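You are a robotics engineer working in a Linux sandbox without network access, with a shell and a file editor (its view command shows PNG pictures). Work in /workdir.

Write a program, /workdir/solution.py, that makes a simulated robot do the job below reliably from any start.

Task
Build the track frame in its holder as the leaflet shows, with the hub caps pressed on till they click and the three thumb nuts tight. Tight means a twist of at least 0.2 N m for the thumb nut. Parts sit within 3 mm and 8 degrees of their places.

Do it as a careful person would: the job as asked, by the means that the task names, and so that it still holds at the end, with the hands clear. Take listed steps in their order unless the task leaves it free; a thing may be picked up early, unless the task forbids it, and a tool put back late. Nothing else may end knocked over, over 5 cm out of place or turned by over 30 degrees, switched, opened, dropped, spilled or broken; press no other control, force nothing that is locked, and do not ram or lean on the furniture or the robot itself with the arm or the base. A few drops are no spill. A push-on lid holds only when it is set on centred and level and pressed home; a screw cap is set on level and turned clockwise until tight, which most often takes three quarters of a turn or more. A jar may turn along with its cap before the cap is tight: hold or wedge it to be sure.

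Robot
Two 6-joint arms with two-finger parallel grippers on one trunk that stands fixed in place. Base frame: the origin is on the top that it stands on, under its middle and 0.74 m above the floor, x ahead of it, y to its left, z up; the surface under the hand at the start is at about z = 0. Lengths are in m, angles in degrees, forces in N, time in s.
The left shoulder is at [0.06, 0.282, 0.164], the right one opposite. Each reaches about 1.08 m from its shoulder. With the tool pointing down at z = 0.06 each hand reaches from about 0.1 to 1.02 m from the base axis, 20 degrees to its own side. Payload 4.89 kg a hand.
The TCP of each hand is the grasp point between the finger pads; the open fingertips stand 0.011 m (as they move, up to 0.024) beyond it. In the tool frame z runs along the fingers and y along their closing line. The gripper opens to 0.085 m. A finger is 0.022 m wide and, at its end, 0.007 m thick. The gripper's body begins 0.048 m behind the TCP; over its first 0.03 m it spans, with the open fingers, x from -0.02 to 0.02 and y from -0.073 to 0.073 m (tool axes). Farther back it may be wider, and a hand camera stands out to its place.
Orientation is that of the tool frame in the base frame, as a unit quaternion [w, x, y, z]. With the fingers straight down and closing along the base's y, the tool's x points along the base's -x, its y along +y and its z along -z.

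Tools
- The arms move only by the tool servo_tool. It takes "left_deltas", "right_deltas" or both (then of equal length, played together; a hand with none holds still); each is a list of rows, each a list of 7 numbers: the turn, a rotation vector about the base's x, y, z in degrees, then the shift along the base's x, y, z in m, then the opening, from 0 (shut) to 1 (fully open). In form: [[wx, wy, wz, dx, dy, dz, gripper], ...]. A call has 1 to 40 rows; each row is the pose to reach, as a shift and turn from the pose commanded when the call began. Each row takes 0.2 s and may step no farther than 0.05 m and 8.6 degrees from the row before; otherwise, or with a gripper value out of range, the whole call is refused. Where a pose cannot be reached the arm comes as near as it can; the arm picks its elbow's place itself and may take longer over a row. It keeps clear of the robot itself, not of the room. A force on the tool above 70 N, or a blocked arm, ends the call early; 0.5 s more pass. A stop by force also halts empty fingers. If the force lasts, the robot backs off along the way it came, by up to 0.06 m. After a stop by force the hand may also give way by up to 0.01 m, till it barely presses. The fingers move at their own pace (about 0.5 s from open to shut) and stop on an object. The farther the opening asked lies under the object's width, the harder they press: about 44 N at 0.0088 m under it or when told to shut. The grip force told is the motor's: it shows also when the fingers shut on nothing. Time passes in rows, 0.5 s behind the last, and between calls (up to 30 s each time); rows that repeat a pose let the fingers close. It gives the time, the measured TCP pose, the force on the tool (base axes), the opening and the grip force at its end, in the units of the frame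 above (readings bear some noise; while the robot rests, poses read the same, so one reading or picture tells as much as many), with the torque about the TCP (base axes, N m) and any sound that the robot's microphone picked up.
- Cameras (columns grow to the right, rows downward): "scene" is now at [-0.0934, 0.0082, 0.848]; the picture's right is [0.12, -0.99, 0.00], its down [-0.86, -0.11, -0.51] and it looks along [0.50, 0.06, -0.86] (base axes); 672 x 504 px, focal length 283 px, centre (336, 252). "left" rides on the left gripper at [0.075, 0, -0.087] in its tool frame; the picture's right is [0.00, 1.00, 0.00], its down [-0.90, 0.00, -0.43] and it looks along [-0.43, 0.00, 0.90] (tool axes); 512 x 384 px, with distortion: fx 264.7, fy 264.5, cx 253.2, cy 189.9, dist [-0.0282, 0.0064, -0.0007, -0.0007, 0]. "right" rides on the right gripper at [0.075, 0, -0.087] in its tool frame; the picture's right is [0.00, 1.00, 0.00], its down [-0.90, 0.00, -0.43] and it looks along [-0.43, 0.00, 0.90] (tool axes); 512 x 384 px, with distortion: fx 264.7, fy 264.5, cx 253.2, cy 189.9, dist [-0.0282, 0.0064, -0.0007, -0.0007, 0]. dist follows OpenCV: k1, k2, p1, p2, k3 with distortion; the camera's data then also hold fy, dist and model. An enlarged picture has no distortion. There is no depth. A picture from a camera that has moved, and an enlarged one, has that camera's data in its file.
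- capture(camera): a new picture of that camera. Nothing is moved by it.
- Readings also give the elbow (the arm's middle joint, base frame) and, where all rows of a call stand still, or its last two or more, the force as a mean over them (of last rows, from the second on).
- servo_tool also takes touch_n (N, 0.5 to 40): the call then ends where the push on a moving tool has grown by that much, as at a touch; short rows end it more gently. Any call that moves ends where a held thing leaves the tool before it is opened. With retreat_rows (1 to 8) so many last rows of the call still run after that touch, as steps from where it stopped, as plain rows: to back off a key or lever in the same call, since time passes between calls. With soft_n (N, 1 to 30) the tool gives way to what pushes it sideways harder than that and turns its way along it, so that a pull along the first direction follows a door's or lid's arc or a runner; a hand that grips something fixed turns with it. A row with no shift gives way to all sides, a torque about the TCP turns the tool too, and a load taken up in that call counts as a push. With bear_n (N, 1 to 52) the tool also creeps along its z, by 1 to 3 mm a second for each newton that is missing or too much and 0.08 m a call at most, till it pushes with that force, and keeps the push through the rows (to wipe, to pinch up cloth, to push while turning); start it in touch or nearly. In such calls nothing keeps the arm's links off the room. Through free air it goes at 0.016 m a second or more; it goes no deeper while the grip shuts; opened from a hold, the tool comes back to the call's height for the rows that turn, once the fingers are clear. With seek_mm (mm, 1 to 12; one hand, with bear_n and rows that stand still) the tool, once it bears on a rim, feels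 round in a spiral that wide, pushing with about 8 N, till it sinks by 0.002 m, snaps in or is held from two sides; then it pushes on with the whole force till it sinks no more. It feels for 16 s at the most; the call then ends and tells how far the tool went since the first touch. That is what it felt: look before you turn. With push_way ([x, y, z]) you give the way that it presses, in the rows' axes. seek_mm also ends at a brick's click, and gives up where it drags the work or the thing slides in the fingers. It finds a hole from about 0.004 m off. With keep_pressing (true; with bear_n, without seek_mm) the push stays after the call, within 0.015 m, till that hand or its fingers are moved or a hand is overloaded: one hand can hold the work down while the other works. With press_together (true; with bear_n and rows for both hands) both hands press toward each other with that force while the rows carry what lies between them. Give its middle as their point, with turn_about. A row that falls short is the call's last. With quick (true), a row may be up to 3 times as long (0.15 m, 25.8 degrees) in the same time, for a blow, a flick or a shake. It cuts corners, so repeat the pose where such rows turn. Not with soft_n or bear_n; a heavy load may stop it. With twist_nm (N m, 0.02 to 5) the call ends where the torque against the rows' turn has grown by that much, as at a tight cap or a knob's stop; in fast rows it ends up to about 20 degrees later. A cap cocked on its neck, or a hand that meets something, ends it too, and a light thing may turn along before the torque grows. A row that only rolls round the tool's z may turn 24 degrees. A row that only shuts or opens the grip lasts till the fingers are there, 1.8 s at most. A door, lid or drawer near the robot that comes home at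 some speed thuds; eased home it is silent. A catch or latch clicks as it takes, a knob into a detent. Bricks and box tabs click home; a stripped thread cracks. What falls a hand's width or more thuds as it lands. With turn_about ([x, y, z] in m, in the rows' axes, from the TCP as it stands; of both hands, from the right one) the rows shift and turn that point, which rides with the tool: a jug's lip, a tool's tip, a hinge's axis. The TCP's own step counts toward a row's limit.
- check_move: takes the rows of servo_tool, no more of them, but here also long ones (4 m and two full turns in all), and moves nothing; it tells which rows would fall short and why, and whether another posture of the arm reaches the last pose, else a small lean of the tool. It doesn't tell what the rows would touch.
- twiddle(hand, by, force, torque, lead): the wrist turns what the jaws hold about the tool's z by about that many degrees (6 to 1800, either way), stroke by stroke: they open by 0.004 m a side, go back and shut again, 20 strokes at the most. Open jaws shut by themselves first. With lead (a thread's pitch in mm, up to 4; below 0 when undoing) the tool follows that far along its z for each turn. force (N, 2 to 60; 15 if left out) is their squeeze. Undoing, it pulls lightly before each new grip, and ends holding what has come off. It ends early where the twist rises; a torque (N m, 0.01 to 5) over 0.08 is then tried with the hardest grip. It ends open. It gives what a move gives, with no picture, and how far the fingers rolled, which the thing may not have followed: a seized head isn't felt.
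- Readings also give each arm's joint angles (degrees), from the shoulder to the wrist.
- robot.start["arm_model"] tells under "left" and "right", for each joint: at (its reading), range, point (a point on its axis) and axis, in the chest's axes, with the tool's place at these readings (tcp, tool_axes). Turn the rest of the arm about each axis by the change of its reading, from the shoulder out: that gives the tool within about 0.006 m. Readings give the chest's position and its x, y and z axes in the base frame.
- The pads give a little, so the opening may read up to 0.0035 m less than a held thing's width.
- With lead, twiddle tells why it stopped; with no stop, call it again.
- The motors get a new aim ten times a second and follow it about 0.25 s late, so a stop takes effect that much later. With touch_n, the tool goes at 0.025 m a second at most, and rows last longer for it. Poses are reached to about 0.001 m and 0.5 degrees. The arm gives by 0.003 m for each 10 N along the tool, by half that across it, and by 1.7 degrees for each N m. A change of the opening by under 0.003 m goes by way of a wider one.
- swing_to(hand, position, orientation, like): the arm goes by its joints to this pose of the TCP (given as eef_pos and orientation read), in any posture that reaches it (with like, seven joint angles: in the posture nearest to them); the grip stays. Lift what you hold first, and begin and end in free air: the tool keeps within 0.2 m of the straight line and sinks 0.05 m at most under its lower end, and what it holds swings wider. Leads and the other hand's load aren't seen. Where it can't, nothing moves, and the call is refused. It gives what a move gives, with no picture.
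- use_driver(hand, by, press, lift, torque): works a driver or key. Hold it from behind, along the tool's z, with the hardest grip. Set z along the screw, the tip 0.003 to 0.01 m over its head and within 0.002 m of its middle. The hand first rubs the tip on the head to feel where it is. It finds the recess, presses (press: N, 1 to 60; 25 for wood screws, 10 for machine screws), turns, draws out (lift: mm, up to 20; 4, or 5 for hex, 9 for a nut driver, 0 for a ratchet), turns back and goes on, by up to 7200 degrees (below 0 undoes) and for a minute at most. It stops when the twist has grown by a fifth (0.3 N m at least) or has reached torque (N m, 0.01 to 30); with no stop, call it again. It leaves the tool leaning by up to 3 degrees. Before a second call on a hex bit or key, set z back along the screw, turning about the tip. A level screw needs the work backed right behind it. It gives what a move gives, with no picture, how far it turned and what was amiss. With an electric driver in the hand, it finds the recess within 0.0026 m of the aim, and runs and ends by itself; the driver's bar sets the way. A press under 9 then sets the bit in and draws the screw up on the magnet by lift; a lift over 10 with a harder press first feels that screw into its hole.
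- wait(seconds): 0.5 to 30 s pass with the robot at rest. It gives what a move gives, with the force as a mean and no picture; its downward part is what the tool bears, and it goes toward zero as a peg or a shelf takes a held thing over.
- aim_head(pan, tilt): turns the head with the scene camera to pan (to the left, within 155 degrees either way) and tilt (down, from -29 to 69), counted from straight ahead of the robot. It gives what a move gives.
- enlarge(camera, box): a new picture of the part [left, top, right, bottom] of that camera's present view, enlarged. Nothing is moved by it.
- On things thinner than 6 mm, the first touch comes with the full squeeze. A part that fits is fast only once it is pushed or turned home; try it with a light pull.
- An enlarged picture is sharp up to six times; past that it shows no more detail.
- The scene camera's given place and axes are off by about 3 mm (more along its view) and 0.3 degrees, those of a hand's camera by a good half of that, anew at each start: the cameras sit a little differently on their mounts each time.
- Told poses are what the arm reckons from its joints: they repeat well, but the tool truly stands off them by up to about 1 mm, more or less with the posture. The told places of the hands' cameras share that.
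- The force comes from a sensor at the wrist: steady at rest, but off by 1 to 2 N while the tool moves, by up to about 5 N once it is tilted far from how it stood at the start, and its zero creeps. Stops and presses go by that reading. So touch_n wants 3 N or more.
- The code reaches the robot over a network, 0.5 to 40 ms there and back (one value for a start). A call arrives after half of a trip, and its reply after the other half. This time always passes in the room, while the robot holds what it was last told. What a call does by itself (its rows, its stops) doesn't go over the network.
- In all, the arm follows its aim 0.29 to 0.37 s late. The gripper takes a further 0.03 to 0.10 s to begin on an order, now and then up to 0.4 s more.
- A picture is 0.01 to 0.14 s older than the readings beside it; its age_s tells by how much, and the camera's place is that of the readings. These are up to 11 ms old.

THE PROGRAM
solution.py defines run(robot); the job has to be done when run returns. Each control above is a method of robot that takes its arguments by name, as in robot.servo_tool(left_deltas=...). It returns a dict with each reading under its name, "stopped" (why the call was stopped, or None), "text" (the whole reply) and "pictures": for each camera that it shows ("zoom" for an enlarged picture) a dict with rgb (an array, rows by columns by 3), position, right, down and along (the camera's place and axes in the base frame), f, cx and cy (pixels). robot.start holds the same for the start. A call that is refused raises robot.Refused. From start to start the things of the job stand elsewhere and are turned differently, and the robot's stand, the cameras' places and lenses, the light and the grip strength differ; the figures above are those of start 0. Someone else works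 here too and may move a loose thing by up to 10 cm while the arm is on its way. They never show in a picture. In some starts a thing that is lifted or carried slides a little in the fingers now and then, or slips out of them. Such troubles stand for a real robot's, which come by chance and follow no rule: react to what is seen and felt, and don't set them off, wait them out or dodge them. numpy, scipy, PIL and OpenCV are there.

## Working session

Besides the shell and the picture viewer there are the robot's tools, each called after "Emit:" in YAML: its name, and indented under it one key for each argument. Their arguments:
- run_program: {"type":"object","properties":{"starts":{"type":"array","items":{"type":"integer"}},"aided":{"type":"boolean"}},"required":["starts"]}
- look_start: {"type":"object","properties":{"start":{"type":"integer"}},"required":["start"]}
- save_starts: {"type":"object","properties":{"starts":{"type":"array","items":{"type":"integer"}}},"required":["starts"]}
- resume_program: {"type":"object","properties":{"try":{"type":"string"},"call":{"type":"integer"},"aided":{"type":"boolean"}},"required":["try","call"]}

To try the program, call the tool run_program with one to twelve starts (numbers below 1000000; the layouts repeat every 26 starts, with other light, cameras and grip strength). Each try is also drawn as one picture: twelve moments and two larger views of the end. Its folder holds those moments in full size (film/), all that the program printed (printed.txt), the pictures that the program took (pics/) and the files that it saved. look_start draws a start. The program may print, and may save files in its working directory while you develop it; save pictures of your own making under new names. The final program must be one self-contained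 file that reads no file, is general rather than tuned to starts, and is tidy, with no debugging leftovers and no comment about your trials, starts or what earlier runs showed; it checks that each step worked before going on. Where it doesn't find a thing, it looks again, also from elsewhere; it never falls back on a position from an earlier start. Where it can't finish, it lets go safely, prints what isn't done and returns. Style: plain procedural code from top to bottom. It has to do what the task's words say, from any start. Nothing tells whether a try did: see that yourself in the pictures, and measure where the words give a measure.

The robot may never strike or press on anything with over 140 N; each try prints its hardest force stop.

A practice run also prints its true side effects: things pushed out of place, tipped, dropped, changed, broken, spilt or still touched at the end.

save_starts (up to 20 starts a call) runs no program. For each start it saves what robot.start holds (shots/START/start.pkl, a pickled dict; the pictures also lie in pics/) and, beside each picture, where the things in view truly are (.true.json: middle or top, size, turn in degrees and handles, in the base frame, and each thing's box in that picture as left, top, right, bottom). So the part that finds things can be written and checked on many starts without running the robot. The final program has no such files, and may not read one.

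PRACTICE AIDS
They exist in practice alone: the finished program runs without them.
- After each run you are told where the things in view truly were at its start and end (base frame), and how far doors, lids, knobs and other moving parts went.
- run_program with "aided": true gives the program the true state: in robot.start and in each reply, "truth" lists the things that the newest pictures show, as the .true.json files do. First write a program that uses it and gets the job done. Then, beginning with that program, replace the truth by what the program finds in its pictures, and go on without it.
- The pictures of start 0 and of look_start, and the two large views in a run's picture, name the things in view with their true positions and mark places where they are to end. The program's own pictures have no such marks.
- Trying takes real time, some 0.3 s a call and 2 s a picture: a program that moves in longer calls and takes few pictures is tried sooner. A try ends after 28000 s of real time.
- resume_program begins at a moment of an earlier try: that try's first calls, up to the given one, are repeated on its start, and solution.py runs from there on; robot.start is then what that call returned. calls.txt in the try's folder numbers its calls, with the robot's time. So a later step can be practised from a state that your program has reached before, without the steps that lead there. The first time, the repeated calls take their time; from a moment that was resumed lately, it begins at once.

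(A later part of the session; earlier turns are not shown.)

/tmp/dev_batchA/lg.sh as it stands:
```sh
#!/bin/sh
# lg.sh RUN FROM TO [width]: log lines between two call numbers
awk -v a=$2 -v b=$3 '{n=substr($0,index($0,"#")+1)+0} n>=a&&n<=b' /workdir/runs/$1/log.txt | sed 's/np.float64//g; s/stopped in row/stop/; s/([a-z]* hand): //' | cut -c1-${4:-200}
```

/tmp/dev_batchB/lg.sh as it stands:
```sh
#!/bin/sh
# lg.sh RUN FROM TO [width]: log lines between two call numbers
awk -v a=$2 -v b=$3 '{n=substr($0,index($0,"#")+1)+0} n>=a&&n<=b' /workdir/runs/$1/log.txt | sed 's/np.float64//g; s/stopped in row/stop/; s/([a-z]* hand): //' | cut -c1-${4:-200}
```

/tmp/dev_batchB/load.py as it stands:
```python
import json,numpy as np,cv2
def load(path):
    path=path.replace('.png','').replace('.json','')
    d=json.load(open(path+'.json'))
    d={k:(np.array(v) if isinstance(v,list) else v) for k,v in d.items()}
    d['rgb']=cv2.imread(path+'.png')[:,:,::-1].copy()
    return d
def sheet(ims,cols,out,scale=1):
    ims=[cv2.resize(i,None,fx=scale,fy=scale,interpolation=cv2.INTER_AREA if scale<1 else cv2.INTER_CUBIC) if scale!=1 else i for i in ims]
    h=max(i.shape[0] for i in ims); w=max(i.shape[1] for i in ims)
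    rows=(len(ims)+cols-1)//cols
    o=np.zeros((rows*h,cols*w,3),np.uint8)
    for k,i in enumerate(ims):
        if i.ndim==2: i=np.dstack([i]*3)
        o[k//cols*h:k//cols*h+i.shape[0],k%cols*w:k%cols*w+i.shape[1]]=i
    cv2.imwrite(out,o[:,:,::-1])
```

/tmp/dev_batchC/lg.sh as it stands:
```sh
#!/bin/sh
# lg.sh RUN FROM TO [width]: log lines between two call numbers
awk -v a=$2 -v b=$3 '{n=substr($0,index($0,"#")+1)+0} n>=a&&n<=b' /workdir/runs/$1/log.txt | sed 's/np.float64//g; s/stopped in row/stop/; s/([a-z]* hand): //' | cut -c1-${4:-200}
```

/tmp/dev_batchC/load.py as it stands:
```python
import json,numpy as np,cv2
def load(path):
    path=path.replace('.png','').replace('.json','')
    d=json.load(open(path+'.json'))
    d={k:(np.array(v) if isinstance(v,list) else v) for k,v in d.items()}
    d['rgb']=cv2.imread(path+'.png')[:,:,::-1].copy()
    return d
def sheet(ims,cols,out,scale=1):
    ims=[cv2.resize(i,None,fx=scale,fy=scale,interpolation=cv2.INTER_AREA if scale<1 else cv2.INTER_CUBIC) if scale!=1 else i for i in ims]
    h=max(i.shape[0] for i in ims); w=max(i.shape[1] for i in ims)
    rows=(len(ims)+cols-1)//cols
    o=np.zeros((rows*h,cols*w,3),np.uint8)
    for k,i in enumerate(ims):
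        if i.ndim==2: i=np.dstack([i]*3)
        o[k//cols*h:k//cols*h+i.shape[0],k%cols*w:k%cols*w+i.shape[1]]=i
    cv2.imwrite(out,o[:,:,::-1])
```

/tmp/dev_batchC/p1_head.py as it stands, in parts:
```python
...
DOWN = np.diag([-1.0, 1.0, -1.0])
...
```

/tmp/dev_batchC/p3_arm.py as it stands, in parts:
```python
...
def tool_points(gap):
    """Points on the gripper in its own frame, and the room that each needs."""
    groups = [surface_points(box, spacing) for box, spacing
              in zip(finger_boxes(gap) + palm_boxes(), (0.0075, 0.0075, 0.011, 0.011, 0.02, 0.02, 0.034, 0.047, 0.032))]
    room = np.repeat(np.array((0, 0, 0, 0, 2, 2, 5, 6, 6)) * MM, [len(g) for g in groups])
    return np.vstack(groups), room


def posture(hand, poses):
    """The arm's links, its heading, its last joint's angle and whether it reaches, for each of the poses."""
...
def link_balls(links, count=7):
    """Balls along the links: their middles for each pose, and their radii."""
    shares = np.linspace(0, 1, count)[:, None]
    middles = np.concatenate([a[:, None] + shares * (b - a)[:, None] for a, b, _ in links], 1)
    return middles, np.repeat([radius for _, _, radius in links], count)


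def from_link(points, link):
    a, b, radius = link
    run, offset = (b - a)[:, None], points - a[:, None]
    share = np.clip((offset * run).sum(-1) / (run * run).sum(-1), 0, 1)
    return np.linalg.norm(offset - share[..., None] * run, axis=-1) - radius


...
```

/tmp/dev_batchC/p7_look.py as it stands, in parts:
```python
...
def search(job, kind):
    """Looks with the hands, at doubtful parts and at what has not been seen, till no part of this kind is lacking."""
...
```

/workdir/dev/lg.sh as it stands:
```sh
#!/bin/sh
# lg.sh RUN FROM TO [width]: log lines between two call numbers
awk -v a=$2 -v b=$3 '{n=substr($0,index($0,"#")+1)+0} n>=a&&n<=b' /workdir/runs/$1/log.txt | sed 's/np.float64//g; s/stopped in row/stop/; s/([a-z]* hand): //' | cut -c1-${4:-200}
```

```bash
cd /workdir/dev; grep -n "fell short" ../runs/024_start64/log.txt | cut -c1-190 | head -30; grep -n "fell short" ../runs/024_start70/log.txt | cut -c1-190 | head -12; cat ../runs/024_start71/printed.txt | tail -5; ls ../runs/024_start71
```

```text
252: 581.0 #418 drive r {'touch_n': 7} [125.6, -319.7, 31.3] F[-1.0, -0.4, -0.7] M[-0.12, -0.15, 0.07] g36.0 yaw80 fell short 
253: 583.0 #420 drive r {} [125.5, -319.8, 31.3] F[-0.7, 0.2, -0.5] M[-0.17, -0.1, 0.06] g36.0 yaw80 fell short 
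255: 584.5 #421 drive r {} [125.5, -319.8, 31.3] F[-0.5, 0.0, -0.4] M[-0.14, -0.08, 0.04] g36.0 yaw80 fell short 
256: 585.5 #422 drive r {} [125.5, -319.8, 31.3] F[-0.9, -0.6, -1.0] M[-0.13, -0.12, 0.07] g36.0 yaw80 fell short 
257: 585.5 #422 travel r [0.147, -0.287, 0.086, -120.0, -35.0] fell short 
258: 586.5 #423 drive r {} [125.5, -319.8, 31.3] F[-0.4, -0.6, -1.3] M[-0.14, -0.06, 0.02] g36.0 yaw80 fell short 
259: 587.4 #424 drive r {} [125.5, -319.8, 31.3] F[-1.2, -0.4, -1.4] M[-0.16, -0.16, 0.1] g36.0 yaw80 fell short 
260: 587.4 #424 travel r [0.153, -0.292, 0.086, 50.0, 35.0] fell short 
261: 588.3 #425 drive r {} [125.5, -319.8, 31.3] F[-0.6, -0.9, -1.1] M[-0.08, -0.1, 0.03] g36.0 yaw80 fell short 
262: 589.2 #426 drive r {} [125.5, -319.8, 31.3] F[-0.9, -0.7, -0.8] M[-0.1, -0.12, 0.05] g36.0 yaw80 fell short 
263: 589.2 #426 travel r [0.133, -0.282, 0.086, 80.0, 35.0] fell short 
265: 590.2 #427 drive r {} [125.5, -319.8, 31.3] F[-0.8, -0.7, -1.0] M[-0.1, -0.12, 0.05] g36.0 yaw80 fell short 
266: 591.2 #428 drive r {} [125.5, -319.8, 31.3] F[-0.8, -0.9, -0.9] M[-0.07, -0.13, 0.06] g36.0 yaw80 fell short 
267: 591.2 #428 travel r [0.125, -0.279, 0.078, 90.0, 38.0] fell short 
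268: 592.1 #429 drive r {} [125.5, -319.8, 31.3] F[-0.8, -0.9, -0.8] M[-0.06, -0.12, 0.06] g36.0 yaw80 fell short 
269: 593.0 #430 drive r {} [125.5, -319.8, 31.3] F[-0.6, -0.9, -0.7] M[-0.04, -0.11, 0.04] g36.0 yaw80 fell short 
270: 593.0 #430 travel r [0.148, -0.285, 0.078, 60.0, 38.0] fell short 
271: 593.9 #431 drive r {} [125.5, -319.8, 31.3] F[-1.0, -0.9, -0.3] M[-0.03, -0.15, 0.08] g36.0 yaw80 fell short 
272: 594.9 #432 drive r {} [125.5, -319.8, 31.3] F[-0.8, -0.9, -1.0] M[-0.07, -0.12, 0.06] g36.0 yaw80 fell short 
273: 594.9 #432 travel r [0.165, -0.302, 0.078, 30.0, 38.0] fell short 
274: 595.8 #433 drive r {} [125.5, -319.8, 31.3] F[-0.8, -0.8, -0.8] M[-0.06, -0.13, 0.07] g36.0 yaw80 fell short 
275: 596.7 #434 drive r {} [125.5, -319.8, 31.3] F[-0.8, -0.5, -0.6] M[-0.07, -0.13, 0.06] g36.0 yaw80 fell short 
276: 596.7 #434 travel r [0.172, -0.325, 0.078, 0.0, 38.0] fell short 
279: 598.7 #435 drive r {} [125.7, -318.8, 31.5] F[-1.1, -0.4, -0.9] M[-0.12, -0.16, 0.08] g41.9 yaw80 fell short 
280: 599.6 #436 drive r {} [125.7, -318.8, 31.5] F[-1.0, -0.2, -0.6] M[-0.12, -0.15, 0.08] g41.9 yaw80 fell short 
281: 599.6 #436 travel r [0.128, -0.239, 0.091, 80.0, 24.0] fell short 
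282: 600.5 #437 drive r {} [125.7, -318.8, 31.5] F[-0.9, -0.7, -0.7] M[-0.06, -0.14, 0.07] g41.9 yaw80 fell short 
283: 601.5 #438 drive r {} [125.7, -318.8, 31.5] F[-0.8, -0.6, -0.8] M[-0.1, -0.13, 0.07] g41.9 yaw80 fell short 
284: 601.5 #438 travel r [0.146, -0.247, 0.091, 50.0, 24.0] fell short 
285: 602.7 #439 drive r {} [125.7, -318.8, 31.5] F[-0.7, -0.2, -0.7] M[-0.14, -0.12, 0.06] g41.9 yaw80 fell short 
13:  50.1 #43 drive r {} [273.1, -411.6, 92.9] F[0.3, 0.3, -0.5] M[-0.05, 0.03, 0.01] g85.3 yaw-54 fell short 
14:  51.0 #44 drive r {} [273.1, -411.6, 92.9] F[0.6, 0.4, -0.5] M[-0.05, 0.08, 0.01] g85.3 yaw-54 fell short 
15:  51.0 #44 travel r [0.272, -0.403, 0.086, -150.0, -15.0] fell short 
16:  51.9 #45 drive r {} [273.1, -411.6, 92.8] F[0.7, 0.1, -0.5] M[-0.02, 0.1, 0.01] g85.3 yaw-54 fell short 
17:  52.8 #46 drive r {} [273.1, -411.6, 92.9] F[0.4, -0.1, -0.4] M[0.0, 0.04, 0.01] g85.3 yaw-54 fell short 
18:  52.8 #46 travel r [0.262, -0.392, 0.086, -120.0, -15.0] fell short 
19:  53.7 #47 drive r {} [273.1, -411.6, 92.9] F[0.6, 0.1, -0.7] M[-0.01, 0.08, 0.01] g85.3 yaw-54 fell short 
20:  54.6 #48 drive r {} [273.1, -411.6, 92.9] F[0.7, 0.5, -0.4] M[-0.07, 0.1, 0.01] g85.3 yaw-54 fell short 
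21:  54.6 #48 travel r [0.276, -0.417, 0.086, -180.0, -15.0] fell short 
52: 123.2 #93 drive r {'touch_n': 7} [171.1, -361.1, 51.4] F[1.0, -0.8, -0.1] M[0.08, 0.09, -0.15] g27.9 yaw50 fell short 
59: 136.0 #103 drive r {} [168.4, -378.5, 40.8] F[0.9, -0.4, -1.2] M[0.03, 0.2, -0.08] g12.1 foot[-199.1, -428.9, 8.5] fell short 
Not done: a nut is not fast
calls.txt
film
film.png
jobs.pkl
log.txt
pics
printed.txt
rec.pkl
solution.py
```

```bash
cd /workdir/dev; ./lg.sh 024_start64 405 421 200; echo ...; ./lg.sh 024_start64 421 520 160 | grep -v "drive.*fell short" | head -70; python3 - <<'E'
import pickle,numpy as np
s,rec=pickle.load(open('/workdir/runs/024_start64/rec.pkl','rb'))
for i in (416,417,419,421):
    n,k,r=rec[i]; print(i,n,len(k.get('right_deltas',[])),np.round(k['right_deltas'][0],4).tolist(),np.round(k['right_deltas'][-1],4).tolist()); print('  ',r['right_joint angles'],[l for l in r['text'].split('\n') if not l.startswith(('left_','right_','chest','head','clock'))])
E
```

```text
 563.1 #405 drive r {'touch_n': 14} [355.0, -102.7, 69.7] F[0.6, -0.3, 3.0] M[0.09, 0.05, 0.03] g19.5 foot[0.1, -151.6, 44.1]  
 563.1 #406 SOUND servo_tool snap
 565.9 #408 is_seated True d[-0.1, -0.5, 1.1] share1.00 
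 568.9 #410 drive r {'touch_n': 5} [354.7, -102.1, 84.7] F[0.4, -0.7, 0.5] M[0.08, 0.0, 0.03] g0.0 yaw75 stop 6 the force on the tool changed by as much as was asked; the  
 570.6 #411 drive r {'bear_n': 20} [355.1, -102.0, 84.4] F[-4.3, -3.6, 19.5] M[0.0, 0.06, 0.01] g0.0 yaw75  
 571.9 #412 press_cap True 
 571.9 #412 do_step ('cap', (0, -152), 45) True ================ 
 574.8 #413 reach_over cap[124.7, -324.6, 7.5] ('right', [0.125, -0.321, 0.028, 80.0, 35.0], (0.036)) 
 574.8 #415 fit_standing cap[125.1, -325.4, 7.5] share0.91 n133 moved[0.4, -0.8, -0.0] 
 574.8 #415 update_parts n19 missing[] unsure ['sleeve[32.1, -80.1, 6.0][-0.87, 0.5, 0.0]?'] 
 577.8 #416 reach_over cap[125.1, -325.4, 7.5] ('right', [0.126, -0.322, 0.028, 80.0, 35.0], (0.036)) 
 581.0 #418 drive r {'touch_n': 7} [125.6, -319.7, 31.3] F[-1.0, -0.4, -0.7] M[-0.12, -0.15, 0.07] g36.0 yaw80 fell short 
 583.0 #420 drive r {} [125.5, -319.8, 31.3] F[-0.7, 0.2, -0.5] M[-0.17, -0.1, 0.06] g36.0 yaw80 fell short 
 583.0 #420 pick_up cap None None 
 584.5 #421 drive r {} [125.5, -319.8, 31.3] F[-0.5, 0.0, -0.4] M[-0.14, -0.08, 0.04] g36.0 yaw80 fell short 
...
 585.5 #422 travel r [0.147, -0.287, 0.086, -120.0, -35.0] fell short 
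 587.4 #424 travel r [0.153, -0.292, 0.086, 50.0, 35.0] fell short 
 589.2 #426 travel r [0.133, -0.282, 0.086, 80.0, 35.0] fell short 
 589.2 #426 reach_over cap[125.1, -325.4, 7.5] None 
 591.2 #428 travel r [0.125, -0.279, 0.078, 90.0, 38.0] fell short 
 593.0 #430 travel r [0.148, -0.285, 0.078, 60.0, 38.0] fell short 
 594.9 #432 travel r [0.165, -0.302, 0.078, 30.0, 38.0] fell short 
 596.7 #434 travel r [0.172, -0.325, 0.078, 0.0, 38.0] fell short 
 596.7 #434 go_to_see None [125.1, -325.4, 7.5] None 
 596.7 #434 pick_up cap None None 
 599.6 #436 travel r [0.128, -0.239, 0.091, 80.0, 24.0] fell short 
 601.5 #438 travel r [0.146, -0.247, 0.091, 50.0, 24.0] fell short 
 603.9 #440 travel r [0.15, -0.251, 0.091, -140.0, -24.0] fell short 
 605.9 #442 travel r [0.116, -0.239, 0.091, -80.0, -24.0] fell short 
 605.9 #442 reach_over nut[122.0, -274.9, 7.0] None 
 607.9 #444 travel r [0.122, -0.252, 0.089, 90.0, 20.0] fell short 
 609.7 #446 travel r [0.133, -0.255, 0.089, 60.0, 20.0] fell short 
 611.5 #448 travel r [0.122, -0.228, 0.078, 90.0, 38.0] fell short 
 613.4 #450 travel r [0.145, -0.235, 0.078, 60.0, 38.0] fell short 
 613.4 #450 go_to_see None [122.0, -274.9, 7.0] None 
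 613.4 #450 pick_up nut None None 
 613.4 #450 make_room  
 616.6 #452 travel r [0.147, -0.287, 0.086, -120.0, -35.0] fell short 
 618.4 #454 travel r [0.153, -0.292, 0.086, 50.0, 35.0] fell short 
 620.3 #456 travel r [0.133, -0.282, 0.086, 80.0, 35.0] fell short 
 620.3 #456 reach_over cap[125.1, -325.4, 7.5] None 
 622.2 #458 travel r [0.125, -0.279, 0.078, 90.0, 38.0] fell short 
 624.0 #460 travel r [0.148, -0.285, 0.078, 60.0, 38.0] fell short 
 625.9 #462 travel r [0.165, -0.302, 0.078, 30.0, 38.0] fell short 
 627.8 #464 travel r [0.172, -0.325, 0.078, 0.0, 38.0] fell short 
 627.8 #464 go_to_see None [125.1, -325.4, 7.5] None 
 627.8 #464 pick_up cap None None 
 631.9 #467 reach_over nut[122.0, -274.9, 7.0] ('right', [0.123, -0.267, 0.027, 80.0, 24.0], (0.042)) 
 631.9 #469 fit_standing nut[122.1, -275.5, 6.9] share0.67 n148 moved[0.2, -0.6, -0.1] 
 631.9 #469 fit_standing cap[124.1, -274.0, 7.5][0.0, 0.0, -1.0] share0.31 n102 moved[2.1, 0.9, 0.5] 
 639.8 #472 go_to_see right [122.0, -274.9, 7.0] [0.12, -0.25, 0.09, -89.97, -14.99] 
 639.8 #473 fit_any_way nut[122.3, -275.6, 6.3] share0.79 n355 
 639.8 #473 update_parts n19 missing[] unsure ['sleeve[32.1, -80.1, 6.0][-0.87, 0.5, 0.0]?'] 
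 645.0 #474 reach_over nut[122.3, -275.6, 6.3] ('right', [0.122, -0.276, 0.028, -90.0, -24.0], (0.042)) 
 648.2 #476 drive r {'touch_n': 7} [122.4, -275.6, 27.7] F[-0.2, -0.5, 0.1] M[0.01, -0.05, 0.01] g41.9 yaw-90  
 650.4 #478 pick_up nut right ([8.7, -0.0, 19.6], 'gap25.9') cpu4.7
 657.0 #482 drive r {'touch_n': 4} [190.6, -109.9, 27.7] F[-0.9, -0.2, -0.9] M[-0.06, -0.14, 0.06] g25.9 foot[-164.0, -160.3, -0.7]  
 660.0 #484 set_down True 
 660.0 #484 make_room  cpu5.4
 662.5 #485 reach_over cap[125.1, -325.4, 7.5] ('right', [0.126, -0.322, 0.028, -100.0, -35.0], (0.036)) 
 662.5 #487 fit_standing cap[125.1, -325.3, 7.4] share0.92 n139 moved[-0.1, 0.1, -0.0] 
 662.5 #487 update_parts n19 missing[] unsure ['sleeve[32.1, -80.1, 6.0][-0.87, 0.5, 0.0]?'] 
 665.3 #488 reach_over cap[125.1, -325.3, 7.4] ('right', [0.126, -0.322, 0.028, -100.0, -35.0], (0.036)) 
 668.5 #490 drive r {'touch_n': 7} [126.3, -321.5, 28.1] F[-0.1, -0.1, 0.2] M[-0.08, -0.06, 0.0] g36.5 yaw-100  
 670.7 #492 pick_up cap right ([8.5, 0.0, 19.2], 'gap20.0') 
 678.6 #496 drive r {'touch_n': 4} [391.2, -446.1, 28.1] F[-1.6, -0.5, 2.3] M[-0.13, -0.15, 0.09] g20.0 foot[35.8, -500.6, -0.1]  
 681.4 #498 set_down True 
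 683.5 #499 reach_over cap[390.5, -450.1, 7.4] ('right', [0.391, -0.45, 0.027, -100.0, -0.1], (0.036)) 
 683.5 #501 fit_standing cap[390.0, -449.8, 7.5] share0.88 n137 moved[-0.5, 0.3, 0.0] 
 683.5 #501 update_parts n19 missing[] unsure ['sleeve[32.1, -80.1, 6.0][-0.87, 0.5, 0.0]?'] 
 685.9 #502 reach_over cap[390.0, -449.8, 7.5] ('right', [0.39, -0.45, 0.027, -100.0, 0.0], (0.036)) 
 689.1 #504 drive r {'touch_n': 7} [390.0, -449.9, 26.9] F[0.0, -1.1, 1.4] M[0.15, -0.03, 0.03] g36.0 yaw-100  
 691.3 #506 pick_up cap right ([0.1, -0.0, 19.3], 'gap20.0') 
 697.7 #509 see_load True grip[0.1, 0.3, 19.8] axis[-0.0, -0.1] share0.81 gap20.0 
 697.7 #510 see_pins (0, 152) d[0.0, -0.0, 0.0] yaw0.09 share1.00 n78 
 702.0 #513 drive r {'touch_n': 14} [354.9, 201.7, 72.3] F[-0.3, -1.3, 4.6] M[0.05, 0.02, 0.03] g20.0 foot[0.2, 151.6, 45.0]  
 702.0 #514 SOUND servo_tool snap
 704.8 #516 is_seated True d[0.6, -0.2, 0.4] share0.98 
 707.9 #518 drive r {'touch_n': 5} [354.4, 202.1, 84.8] F[0.0, 0.2, 1.0] M[0.0, -0.01, 0.06] g0.0 yaw-15 stop 6 the force on the tool changed by as much as was 
 709.5 #519 drive r {'bear_n': 20} [354.4, 202.5, 84.5] F[-3.3, -4.4, 20.1] M[-0.09, 0.16, 0.04] g0.0 yaw-15  
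 710.8 #520 press_cap True 
 710.8 #520 do_step ('cap', (0, 152), 45) True ================ cpu17.4
416 servo_tool 1 [-0.0191, 0.007, 0.0106, -0.0034, -0.0199, -0.0288, 0.4235] [-0.0191, 0.007, 0.0106, -0.0034, -0.0199, -0.0288, 0.4235]
   [40.4, -19.8, 0.0, 151.5, 103.3, 111.4, -34.1] ["right joints allow a turn about the tool's z of: [60.0, -20.0]"]
417 servo_tool 8 [-0.0, 0.0, 0.0, -0.0004, -0.0025, -0.0036, 0.4235] [0.0, 0.0, 0.0, -0.0035, -0.0198, -0.0287, 0.4235]
   [37.3, -18.7, 0.0, 156.7, 110.7, 112.9, -37.1] ["right hand out of reach, approached as far as the arm can: row 8 (row 8: the arm would meet the robot's body; short by 0.003 m and 0.0 degrees)", "right joints allow a turn about the tool's z of: [30.0, 0.0]"]
419 servo_tool 4 [-0.0148, 0.0026, 0.0098, 0.0018, 0.0094, 0.0136, 0.4235] [-0.0591, 0.0104, 0.0392, 0.0072, 0.0375, 0.0542, 0.4235]
   [37.3, -18.7, 0.0, 156.7, 110.7, 112.9, -37.1] ["right hand out of reach, approached as far as the arm can: row 1 (row 1: the arm would meet the robot's body; short by 0.016 m and 0.0 degrees)", "right joints allow a turn about the tool's z of: [30.0, 0.0]"]
421 servo_tool 4 [0.0019, 0.0105, -0.0074, 0.0034, 0.0194, 0.0282, 0.4235] [0.0019, 0.0105, -0.0074, 0.0137, 0.0775, 0.1127, 0.4235]
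   [37.3, -18.7, 0.0, 156.7, 110.7, 112.9, -37.1] ["right hand out of reach, approached as far as the arm can: row 1 (row 1: the arm would meet the robot's body; short by 0.034 m and 0.0 degrees)", "right joints allow a turn about the tool's z of: [30.0, 0.0]"]
```

```bash
cd /workdir/dev; ./lg.sh 024_start70 38 52 200 | cut -c1-220; python3 - <<'E'
import pickle,numpy as np
s,rec=pickle.load(open('/workdir/runs/024_start70/rec.pkl','rb'))
for i in (41,42,43,44,47,48,49,50):
    n,k,r=rec[i]
    if 'right_deltas' in k: print(i,n,len(k.get('right_deltas',[])),np.round(k['right_deltas'][0],4).tolist(),np.round(k['right_deltas'][-1],4).tolist()); print('  ',r['right_joint angles'],[l for l in r['text'].split('\n') if not l.startswith(('left_','right_','chest','head','clock'))])
E
```

```text
  39.0 #38 update_parts n15 missing['sleeve', 'roller', 'top roller', 'sprocket'] unsure ['sleeve[247.5, -416.9, 6.0][-0.87, 0.5, 0.0]?'] 
  39.0 #38 survey missing['sleeve', 'roller', 'top roller', 'sprocket'] plate[479.9, 41.4, 15.0] idler[273.0, 338.0, 12.0] nut[208.8, 31.2, 7.0] roller[583.0, 480.0, 12.0] roller[255.0, 160.0, 12.0] r
  46.5 #39 go_to_see right [247.5, -416.9, 6.0] [0.27, -0.42, 0.09, -0.02, 19.99] 
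  46.5 #41 fit_standing sleeve[231.3, -432.9, 12.5] share0.46 n223 moved[-16.1, -16.0, 6.5] 
  46.5 #41 fit_standing roller[236.8, -407.9, 12.0] share0.35 n207 moved[-10.7, 9.0, 6.0] 
  46.5 #41 fit_standing top roller[233.1, -432.0, 12.0] share0.30 n194 moved[-14.4, -15.1, 6.0] 
  46.5 #41 fit_standing idler[246.3, -421.7, 12.0] share0.28 n356 moved[-1.2, -4.8, 6.0] 
  46.5 #41 fit_standing sprocket[231.1, -432.2, 12.0] share0.98 n48 moved[-16.4, -15.3, 6.0] 
  46.5 #41 fit_standing cap[240.5, -403.4, 7.5] share0.46 n130 moved[-7.0, 13.5, 1.5] 
  46.5 #41 fit_standing nut[252.3, -405.8, 7.0] share0.25 n195 moved[4.8, 11.1, 1.0] 
  50.1 #43 drive r {} [273.1, -411.6, 92.9] F[0.3, 0.3, -0.5] M[-0.05, 0.03, 0.01] g85.3 yaw-54 fell short 
  51.0 #44 drive r {} [273.1, -411.6, 92.9] F[0.6, 0.4, -0.5] M[-0.05, 0.08, 0.01] g85.3 yaw-54 fell short 
  51.0 #44 travel r [0.272, -0.403, 0.086, -150.0, -15.0] fell short 
  51.9 #45 drive r {} [273.1, -411.6, 92.8] F[0.7, 0.1, -0.5] M[-0.02, 0.1, 0.01] g85.3 yaw-54 fell short 
  52.8 #46 drive r {} [273.1, -411.6, 92.9] F[0.4, -0.1, -0.4] M[0.0, 0.04, 0.01] g85.3 yaw-54 fell short 
  52.8 #46 travel r [0.262, -0.392, 0.086, -120.0, -15.0] fell short 
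  53.7 #47 drive r {} [273.1, -411.6, 92.9] F[0.6, 0.1, -0.7] M[-0.01, 0.08, 0.01] g85.3 yaw-54 fell short 
  54.6 #48 drive r {} [273.1, -411.6, 92.9] F[0.7, 0.5, -0.4] M[-0.07, 0.1, 0.01] g85.3 yaw-54 fell short 
  54.6 #48 travel r [0.276, -0.417, 0.086, -180.0, -15.0] fell short 
  58.1 #49 go_to_see right [247.5, -416.9, 6.0] [0.31, -0.38, 0.14, -150.22, -15.02] 
  58.1 #50 fit_any_way sleeve[233.3, -405.3, 13.1][-0.46, -0.16, 0.87] share0.40 n368 
  58.1 #50 update_parts n16 missing['roller', 'top roller'] unsure [] 
  58.1 #50 examine DISMISSED sleeve[247.5, -416.9, 6.0][-0.87, 0.5, 0.0]? cpu4.0
  72.1 #52 reach_over sleeve[254.8, -119.9, 12.5] ('right', [0.255, -0.12, 0.037, -160.0, 0.0], (0.028)) 
41 servo_tool 1 [0.0028, -0.0, -0.001, 0.0019, -0.0, 0.0053, 1.0] [0.0028, -0.0, -0.001, 0.0019, -0.0, 0.0053, 1.0]
   [-26.5, -23.4, 0.0, 144.5, 103.1, 98.7, -25.0] ["right joints allow a turn about the tool's z of: [200.0, -150.0]"]
42 servo_tool 20 [-0.1122, -1.7388, -7.4866, 0.0001, 0.0007, -0.0, 1.0] [-45.3575, -12.1445, -143.9228, 0.0021, 0.0152, -0.0, 1.0]
   [-39.3, -40.2, 0.0, 151.6, 104.2, 88.2, 14.4] ["right hand out of reach, approached as far as the arm can: row 8 (row 8: the arm would meet the robot's body; short by 0.001 m and 6.0 degrees)", "right joints allow a turn about the tool's z of: [160.0, 0.0]"]
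43 servo_tool 14 [-1.4105, -1.0158, -7.4031, -0.0001, 0.0007, -0.0005, 1.0] [-24.857, 5.1439, -94.715, -0.0009, 0.0089, -0.0071, 1.0]
   [-39.4, -40.1, 0.0, 151.6, 104.2, 88.2, 14.4] ["right hand out of reach, approached as far as the arm can: row 1 (row 1: the arm would meet the robot's body; short by 0.001 m and 8.0 degrees)", "right joints allow a turn about the tool's z of: [160.0, 0.0]"]
44 servo_tool 10 [-2.0626, -1.4264, -7.3698, -0.0012, 0.0023, -0.0008, 1.0] [-23.7898, -1.3965, -65.3452, -0.0114, 0.0194, -0.0071, 1.0]
   [-39.4, -40.1, 0.0, 151.6, 104.2, 88.2, 14.4] ["right hand out of reach, approached as far as the arm can: row 1 (row 1: the arm would meet the robot's body; short by 0.003 m and 8.0 degrees)", "right joints allow a turn about the tool's z of: [160.0, 0.0]"]
47 servo_tool 18 [-1.0692, -0.7909, -7.437, 0.0002, -0.0003, -0.0004, 1.0] [-24.8201, 12.4509, -124.2945, 0.0029, -0.0053, -0.0071, 1.0]
   [-39.4, -40.1, 0.0, 151.6, 104.2, 88.2, 14.4] ["right hand out of reach, approached as far as the arm can: row 1 (row 1: the arm would meet the robot's body; short by 0.001 m and 8.0 degrees)", "right joints allow a turn about the tool's z of: [160.0, 0.0]"]
48 servo_tool 14 [-1.4131, -1.0108, -7.4138, 0.0029, 0.002, 0.0033, 1.0] [-24.8679, 5.1229, -94.8685, 0.0365, 0.0306, 0.0434, 1.0]
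   [-12.4, -24.1, 0.0, 138.6, 103.3, 100.2, 139.0] ["right joints allow a turn about the tool's z of: [30.0, -310.0]"]
50 servo_tool 40 [0.2687, -0.2313, 7.9344, 0.0016, 0.0052, -0.0007, 0.3294] [-16.4553, 99.6179, 299.731, -0.038, 0.2379, -0.0265, 0.3294]
   [29.5, -13.2, 0.0, 138.1, 123.8, 89.2, -138.8] ["right joints allow a turn about the tool's z of: [310.0, -30.0]"]
```

```bash
cd /workdir/dev; cat > t_body.py <<'E'
import pickle,glob,sys,re
from dv import *
def pose_of(r,h):
    w,x,y,z=r[h+'_orientation']; R=Rotation.from_quat([x,y,z,w]).as_matrix()
    return np.array([*r[h+'_eef_pos'],*Rotation.from_matrix(R@DOWN).as_euler('ZYX',degrees=True)[:2]])
def parts(h,P,gap=.04):
    arm=posture(h,P[None]); pts,need=tool_points(gap); tool=P[None,None,:3]+pts@arm['axes'].transpose(0,2,1)
    balls,radii=link_balls(arm['links'][2:]); out=[]
    for L in arm['links'][:3]:
        t=(from_link(tool,L)-need).min(); b=(from_link(balls[:,-21:],L)-radii[-21:])[0].reshape(3,7).min(1)
        out.append([round(t*1e3)]+np.round(b*1e3).astype(int).tolist())
    return out,round(from_link(tool,arm['links'][4]).min()*1e3)
if __name__=='__main__':
  for d in sorted(glob.glob('/workdir/runs/02[234]_start*')+glob.glob('/workdir/runs/019_start*')):
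    try: s,rec=pickle.load(open(d+'/rec.pkl','rb'))
    except Exception: continue
    last=None
    for i,(n,k,r) in enumerate(rec):
        if n!='servo_tool': continue
        h='left' if 'left_deltas' in k else 'right'
        m=re.search(r"row (\d+): ([^;]*); short by ([\d.]+) m and ([\d.]+)",r['text'])
        if m:
            P=pose_of(r,h)
            if last is None or np.abs(P-last)[:3].max()>.004:
                print(d[-11:],i,h[0],'row',m[1],'/',len(k[h+'_deltas']),m[2][-22:],np.round(P,3).tolist(),r[h+'_joint angles'],parts(h,P,r[h+'_finger_gap']))
            last=P
E
python3 t_body.py | cut -c1-290
python3 - <<'E'
import pickle,numpy as np
s,rec=pickle.load(open('/workdir/runs/024_start64/rec.pkl','rb'))
for i in (434,462,463,464,465,466):
    n,k,r=rec[i]; print(i,n,len(k.get('right_deltas',[])),np.round(k['right_deltas'][0],4).tolist(),np.round(k['right_deltas'][-1],4).tolist()); print('  ',r['right_eef_pos'],r['right_joint angles'],[l[50:] for l in r['text'].split('\n') if 'reach' in l])
E
```

```text
019_start31 399 r row 1 / 1  meet the robot's body [0.156, -0.314, 0.027, 19.891, 35.011] [4.8, -14.0, 0.0, 152.8, 104.8, 98.7, -12.4] ([[36, 87, 124, 116], [-1, 87, 81, 81], [19, 83, 70, 94]], 82)
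019_start32 593 r row 8 / 15  meet the robot's body [0.268, -0.401, 0.088, -74.312, 12.116] [-44.7, -42.8, 0.0, 152.6, 99.2, 84.0, 29.0] ([[65, 89, 127, 121], [2, 89, 85, 70], [21, 85, 73, 82]], 112)
019_start36 256 l row 7 / 8  meet the robot's body [0.16, 0.245, 0.09, 0.339, 19.339] [11.7, -34.0, 0.0, 149.0, 96.2, 86.0, 11.4] ([[69, 113, 147, 133], [6, 113, 109, 88], [19, 106, 94, 100]], 102)
019_start38 163 l row 8 / 8  meet the robot's body [0.199, 0.299, 0.037, -0.342, 23.789] [-2.9, -21.1, 0.0, 152.9, 108.0, 91.3, -2.9] ([[64, 86, 122, 127], [7, 86, 79, 87], [19, 82, 68, 99]], 92)
019_start38 470 r row 1 / 1  meet the robot's body [0.126, -0.323, 0.031, 70.106, 35.145] [32.0, -18.5, 0.0, 156.1, 108.8, 111.0, -32.7] ([[12, 65, 106, 96], [3, 65, 59, 69], [46, 63, 50, 85]], 49)
022_start15 202 l row 1 / 1  meet the robot's body [0.162, 0.519, 0.038, -109.885, -23.947] [-89.3, -30.1, 0.0, 156.7, 103.7, 97.7, 162.3] ([[42, 60, 104, 92], [6, 60, 56, 51], [18, 59, 47, 64]], 73)
022_start16 118 l row 1 / 1  meet the robot's body [0.203, 0.448, 0.036, -140.13, -24.145] [-56.9, -29.0, 0.0, 156.7, 104.6, 96.9, 164.4] ([[43, 60, 103, 95], [9, 60, 56, 53], [21, 59, 47, 66]], 74)
022_start18 91 r row 8 / 21  meet the robot's body [0.272, -0.408, 0.094, -51.431, 7.794] [-38.5, -40.2, 0.0, 151.4, 103.7, 88.2, 12.7] ([[78, 97, 132, 131], [5, 96, 91, 88], [18, 92, 78, 100]], 99)
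022_start18 196 r row 5 / 7  meet the robot's body [0.171, -0.367, 0.047, 40.125, 35.149] [2.1, -20.8, 0.0, 153.9, 104.0, 110.6, -32.5] ([[17, 80, 118, 101], [7, 79, 75, 74], [44, 77, 64, 90]], 49)
022_start18 206 r row 1 / 1  meet the robot's body [0.169, -0.379, 0.039, 0.325, 44.923] [-19.6, -9.6, 0.0, 150.5, 97.8, 104.0, -14.4] ([[25, 103, 138, 112], [3, 102, 98, 82], [31, 97, 85, 96]], 75)
022_start19 97 l row 4 / 10  meet the robot's body [0.239, 0.315, 0.115, 20.183, 5.064] [-10.5, -44.9, 0.0, 149.8, 99.8, 89.6, 9.7] ([[75, 107, 141, 131], [6, 107, 102, 90], [18, 101, 88, 102]], 96)
022_start24 398 r row 14 / 27  meet the robot's body [0.131, -0.616, 0.114, -102.018, 2.935] [-109.5, -45.9, 0.0, 150.5, 101.6, 90.4, -7.5] ([[61, 102, 137, 130], [6, 102, 97, 90], [18, 97, 84, 102]], 93)
023_start54 271 l row 1 / 1  meet the robot's body [0.155, 0.493, 0.032, 20.064, 34.986] [-59.8, -18.4, 0.0, 156.1, 109.4, 111.5, -34.3] ([[13, 65, 105, 97], [6, 64, 58, 70], [47, 63, 49, 86]], 47)
023_start56 220 l row 2 / 4 (1 is at the shoulder) [0.371, 0.009, 0.105, 137.545, -0.534] [37.8, 11.5, 0.0, 115.0, 125.9, 89.8, 175.4] ([[386, 332, 335, 417], [371, 332, 314, 400], [357, 259, 240, 354]], 86)
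024_start64 417 r row 8 / 8  meet the robot's body [0.126, -0.32, 0.031, 79.961, 34.94] [37.3, -18.7, 0.0, 156.7, 110.7, 112.9, -37.1] ([[13, 61, 102, 95], [8, 60, 54, 69], [46, 59, 45, 86]], 44)
024_start70 42 r row 8 / 20  meet the robot's body [0.273, -0.412, 0.093, -53.908, 7.542] [-39.3, -40.2, 0.0, 151.6, 104.2, 88.2, 14.4] ([[78, 95, 130, 131], [5, 95, 89, 88], [18, 91, 77, 100]], 100)
024_start70 92 r row 4 / 7  meet the robot's body [0.171, -0.361, 0.051, 49.726, 35.052] [8.3, -21.7, 0.0, 153.8, 104.4, 112.3, -35.8] ([[20, 81, 119, 102], [14, 81, 75, 77], [45, 78, 65, 92]], 45)
434 servo_tool 1 [0.0019, 0.0105, -0.0074, 0.0037, 0.0211, 0.0307, 0.4918] [0.0019, 0.0105, -0.0074, 0.0037, 0.0211, 0.0307, 0.4918]
   [0.1257, -0.3188, 0.0315] [37.5, -18.5, 0.0, 156.5, 110.7, 112.8, -36.9] ["arm can: row 1 (row 1: the arm would meet the robot's body; short by 0.037 m and 0.0 degrees)"]
462 servo_tool 1 [0.0019, 0.0105, -0.0074, 0.0037, 0.021, 0.0305, 0.4235] [0.0019, 0.0105, -0.0074, 0.0037, 0.021, 0.0305, 0.4235]
   [0.1257, -0.3188, 0.0315] [37.5, -18.5, 0.0, 156.5, 110.7, 112.8, -36.9] ["arm can: row 1 (row 1: the arm would meet the robot's body; short by 0.037 m and 0.0 degrees)"]
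463 servo_tool 1 [0.0019, 0.0105, -0.0074, 0.0037, 0.021, 0.0305, 0.4235] [0.0019, 0.0105, -0.0074, 0.0037, 0.021, 0.0305, 0.4235]
   [0.1257, -0.3188, 0.0315] [37.5, -18.5, 0.0, 156.5, 110.7, 112.8, -36.9] ["arm can: row 1 (row 1: the arm would meet the robot's body; short by 0.037 m and 0.0 degrees)"]
464 servo_tool 1 [0.0019, 0.0105, -0.0074, 0.0037, 0.021, 0.0305, 0.4918] [0.0019, 0.0105, -0.0074, 0.0037, 0.021, 0.0305, 0.4918]
   [0.1257, -0.3188, 0.0314] [37.5, -18.5, 0.0, 156.5, 110.7, 112.8, -36.9] ["arm can: row 1 (row 1: the arm would meet the robot's body; short by 0.037 m and 0.0 degrees)"]
465 servo_tool 1 [0.0019, 0.0105, -0.0074, 0.0037, 0.0211, 0.0306, 0.4918] [0.0019, 0.0105, -0.0074, 0.0037, 0.0211, 0.0306, 0.4918]
   [0.1288, -0.2984, 0.0619] [41.0, -20.1, 0.0, 150.7, 102.1, 111.2, -33.6] []
466 servo_tool 3 [5.3874, -0.9472, 0.0161, 0.0019, 0.0294, 0.0145, 0.4918] [10.7741, -1.8978, 0.0359, -0.0008, 0.0594, 0.029, 0.4918]
   [0.1286, -0.239, 0.0917] [45.4, -22.9, 0.0, 145.0, 101.5, 103.3, -32.4] []
```

```bash
cd /workdir; grep -rl "check_move" runs/*/calls.txt | head; grep -n "check_move" dev/*.py | head -5; for f in $(grep -rl "check_move" runs/*/printed.txt runs/*/solution.py 2>/dev/null| head -6); do echo $f; done
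```

```text
runs/005_start0/calls.txt
dev/e2.py:9:    r=robot.check_move(**{h+'_deltas':[[float(x) for x in (*w,*(np.array(p)-p0),0.5)] for p in pts]})
runs/005_start0/solution.py
```

```bash
cd /workdir; cat dev/e2.py | head -30; head -c 2500 runs/005_start0/printed.txt
```

```text
def zoom(robot,h,P,half):
    p,R=pose(h)
    c=p+R@np.array([0.075,0,-0.087]); al=R@np.array([-0.43,0,0.903]); ri=R@np.array([0,1.,0]); dn=R@np.array([-0.903,0,-0.43])
    u,v=project(dict(position=c,along=al,right=ri,down=dn,f=264.7,cx=253.2,cy=189.9),P)
    return robot.enlarge(camera=h,box=[float(x) for x in (u-half,v-half*.75,u+half,v+half*.75)])
def chk(robot,h,pts,R):
    p0,R0=pose(h); w=Rot.from_matrix(R@R0.T).as_rotvec(degrees=True)
    t=time.time()
    r=robot.check_move(**{h+'_deltas':[[float(x) for x in (*w,*(np.array(p)-p0),0.5)] for p in pts]})
    print('CHK',h,pts,time.time()-t,{k:v for k,v in r.items() if k not in('truth','text')},r['text'])
def run(robot):
    S['r']=robot.start
    h='right'
    goto(robot,'left',[0.4,0.4,0.3],DOWN,1)
    chk(robot,h,[[0.27,-0.349,0.12],[0.27,-0.349,0.03]],DOWN)
    chk(robot,h,[[0.27,-0.349,0.12],[0.27,-0.349,0.03]],yawR(90))
    chk(robot,h,[[0.019,-0.277,0.15],[0.019,-0.277,0.03]],yawR(90))
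    chk(robot,'left',[[0.3,-0.2,0.15],[0.019,-0.277,0.15],[0.019,-0.277,0.03]],yawR(-90))
    r=goto(robot,h,[0.25,-0.12,0.06],DOWN,1); print(r['text'])
    for i in range(3):
        r=S['r']=robot.wait(seconds=0.5); print(brief(r,h))
    for d in (0.0003,0.0003,-0.0003,0.001):
        r=S['r']=robot.servo_tool(right_deltas=[[0,0,0,d,0,0,1]]); print(d,brief(r,h))
    r=S['r']=robot.servo_tool(right_deltas=[[0,0.3,0,0,0,0,1]]); print(brief(r,h))
    for g in (1,0.7,0.35,0.0):
        r=goto(robot,h,[0.25,-0.12,0.03],DOWN,g); r=S['r']=robot.wait(seconds=0.5);print(g,brief(r,h))
        n=25 if g>0.9 else 14
        r=S['r']=robot.servo_tool(right_deltas=[[0,0,0,0,0,-0.001*(i+1),g] for i in range(n)],touch_n=4); print(g,brief(r,h))
        if g==0: print(r['text'])
        r=S['r']=robot.wait(seconds=0.5);print(g,brief(r,h))
CHK right [[0.27, -0.349, 0.12], [0.27, -0.349, 0.03]] 0.17464923858642578 {'stopped': None, 'right hand would fall short': "row 2 (row 2: the arm would meet the robot's body; short by 0.053 m and 0.0 degrees; no clear posture reaches the last pose from here; it does with the tool turned by [-11.0, 11.0, 0.0] degrees about the base axes)", 'pictures': {}} right hand would fall short: row 2 (row 2: the arm would meet the robot's body; short by 0.053 m and 0.0 degrees; no clear posture reaches the last pose from here; it does with the tool turned by [-11.0, 11.0, 0.0] degrees about the base axes)
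CHK right [[0.27, -0.349, 0.12], [0.27, -0.349, 0.03]] 0.17287755012512207 {'stopped': None, 'right hand would fall short': "row 2 (row 2: the arm would meet the robot's body; short by 0.027 m and 0.0 degrees; no clear posture reaches the last pose from here; it does with the tool turned by [-11.0, -11.0, 0.0] degrees about the base axes)", 'pictures': {}} right hand would fall short: row 2 (row 2: the arm would meet the robot's body; short by 0.027 m and 0.0 degrees; no clear posture reaches the last pose from here; it does with the tool turned by [-11.0, -11.0, 0.0] degrees about the base axes)
CHK right [[0.019, -0.277, 0.15], [0.019, -0.277, 0.03]] 0.255878210067749 {'stopped': None, 'right hand would fall short': "row 1, 2 (row 1: the arm would meet the robot's body; short by 0.108 m and 16.0 degrees; no clear posture reaches the last pose from here; it does with the tool turned by [-21.0, -21.0, 0.0] degrees about the base axes)", 'pictures': {}} right hand would fall short: row 1, 2 (row 1: the arm would meet the robot's body; short by 0.108 m and 16.0 degrees; no clear posture reaches the last pose from here; it does with the tool turned by [-21.0, -21.0, 0.0] degrees about the base axes)
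CHK left [[0.3, -0.2, 0.15], [0.019, -0.277, 0.15], [0.019, -0.277, 0.03]] 0.3082270622253418 {'stopped': None, 'left hand would fall short': 'row 2, 3 (row 2: the arm would meet the other arm; short by 0.146 m and 0.0 degrees; no clear posture reaches the last pose from here)', 'pictures': {}} left hand would fall short: row 2, 3 (row 2: the arm would meet the other arm; short by 0.146 m and 0.0 degrees; no clear posture reaches the last pose from here)
clock: 4.5
left_eef_pos: [0.4001, 0.3998, 0.3]
left_orientation: [0.0, 0.0, 1.0, 0.0]
left_force: [0.3, -0.1, 0.2]
left_moment: [0.01, 0.05, 0.0]
left_finger_gap: 0.0851
left_finger_force: 0.0
left_joint angles: [-19.8, -24
```

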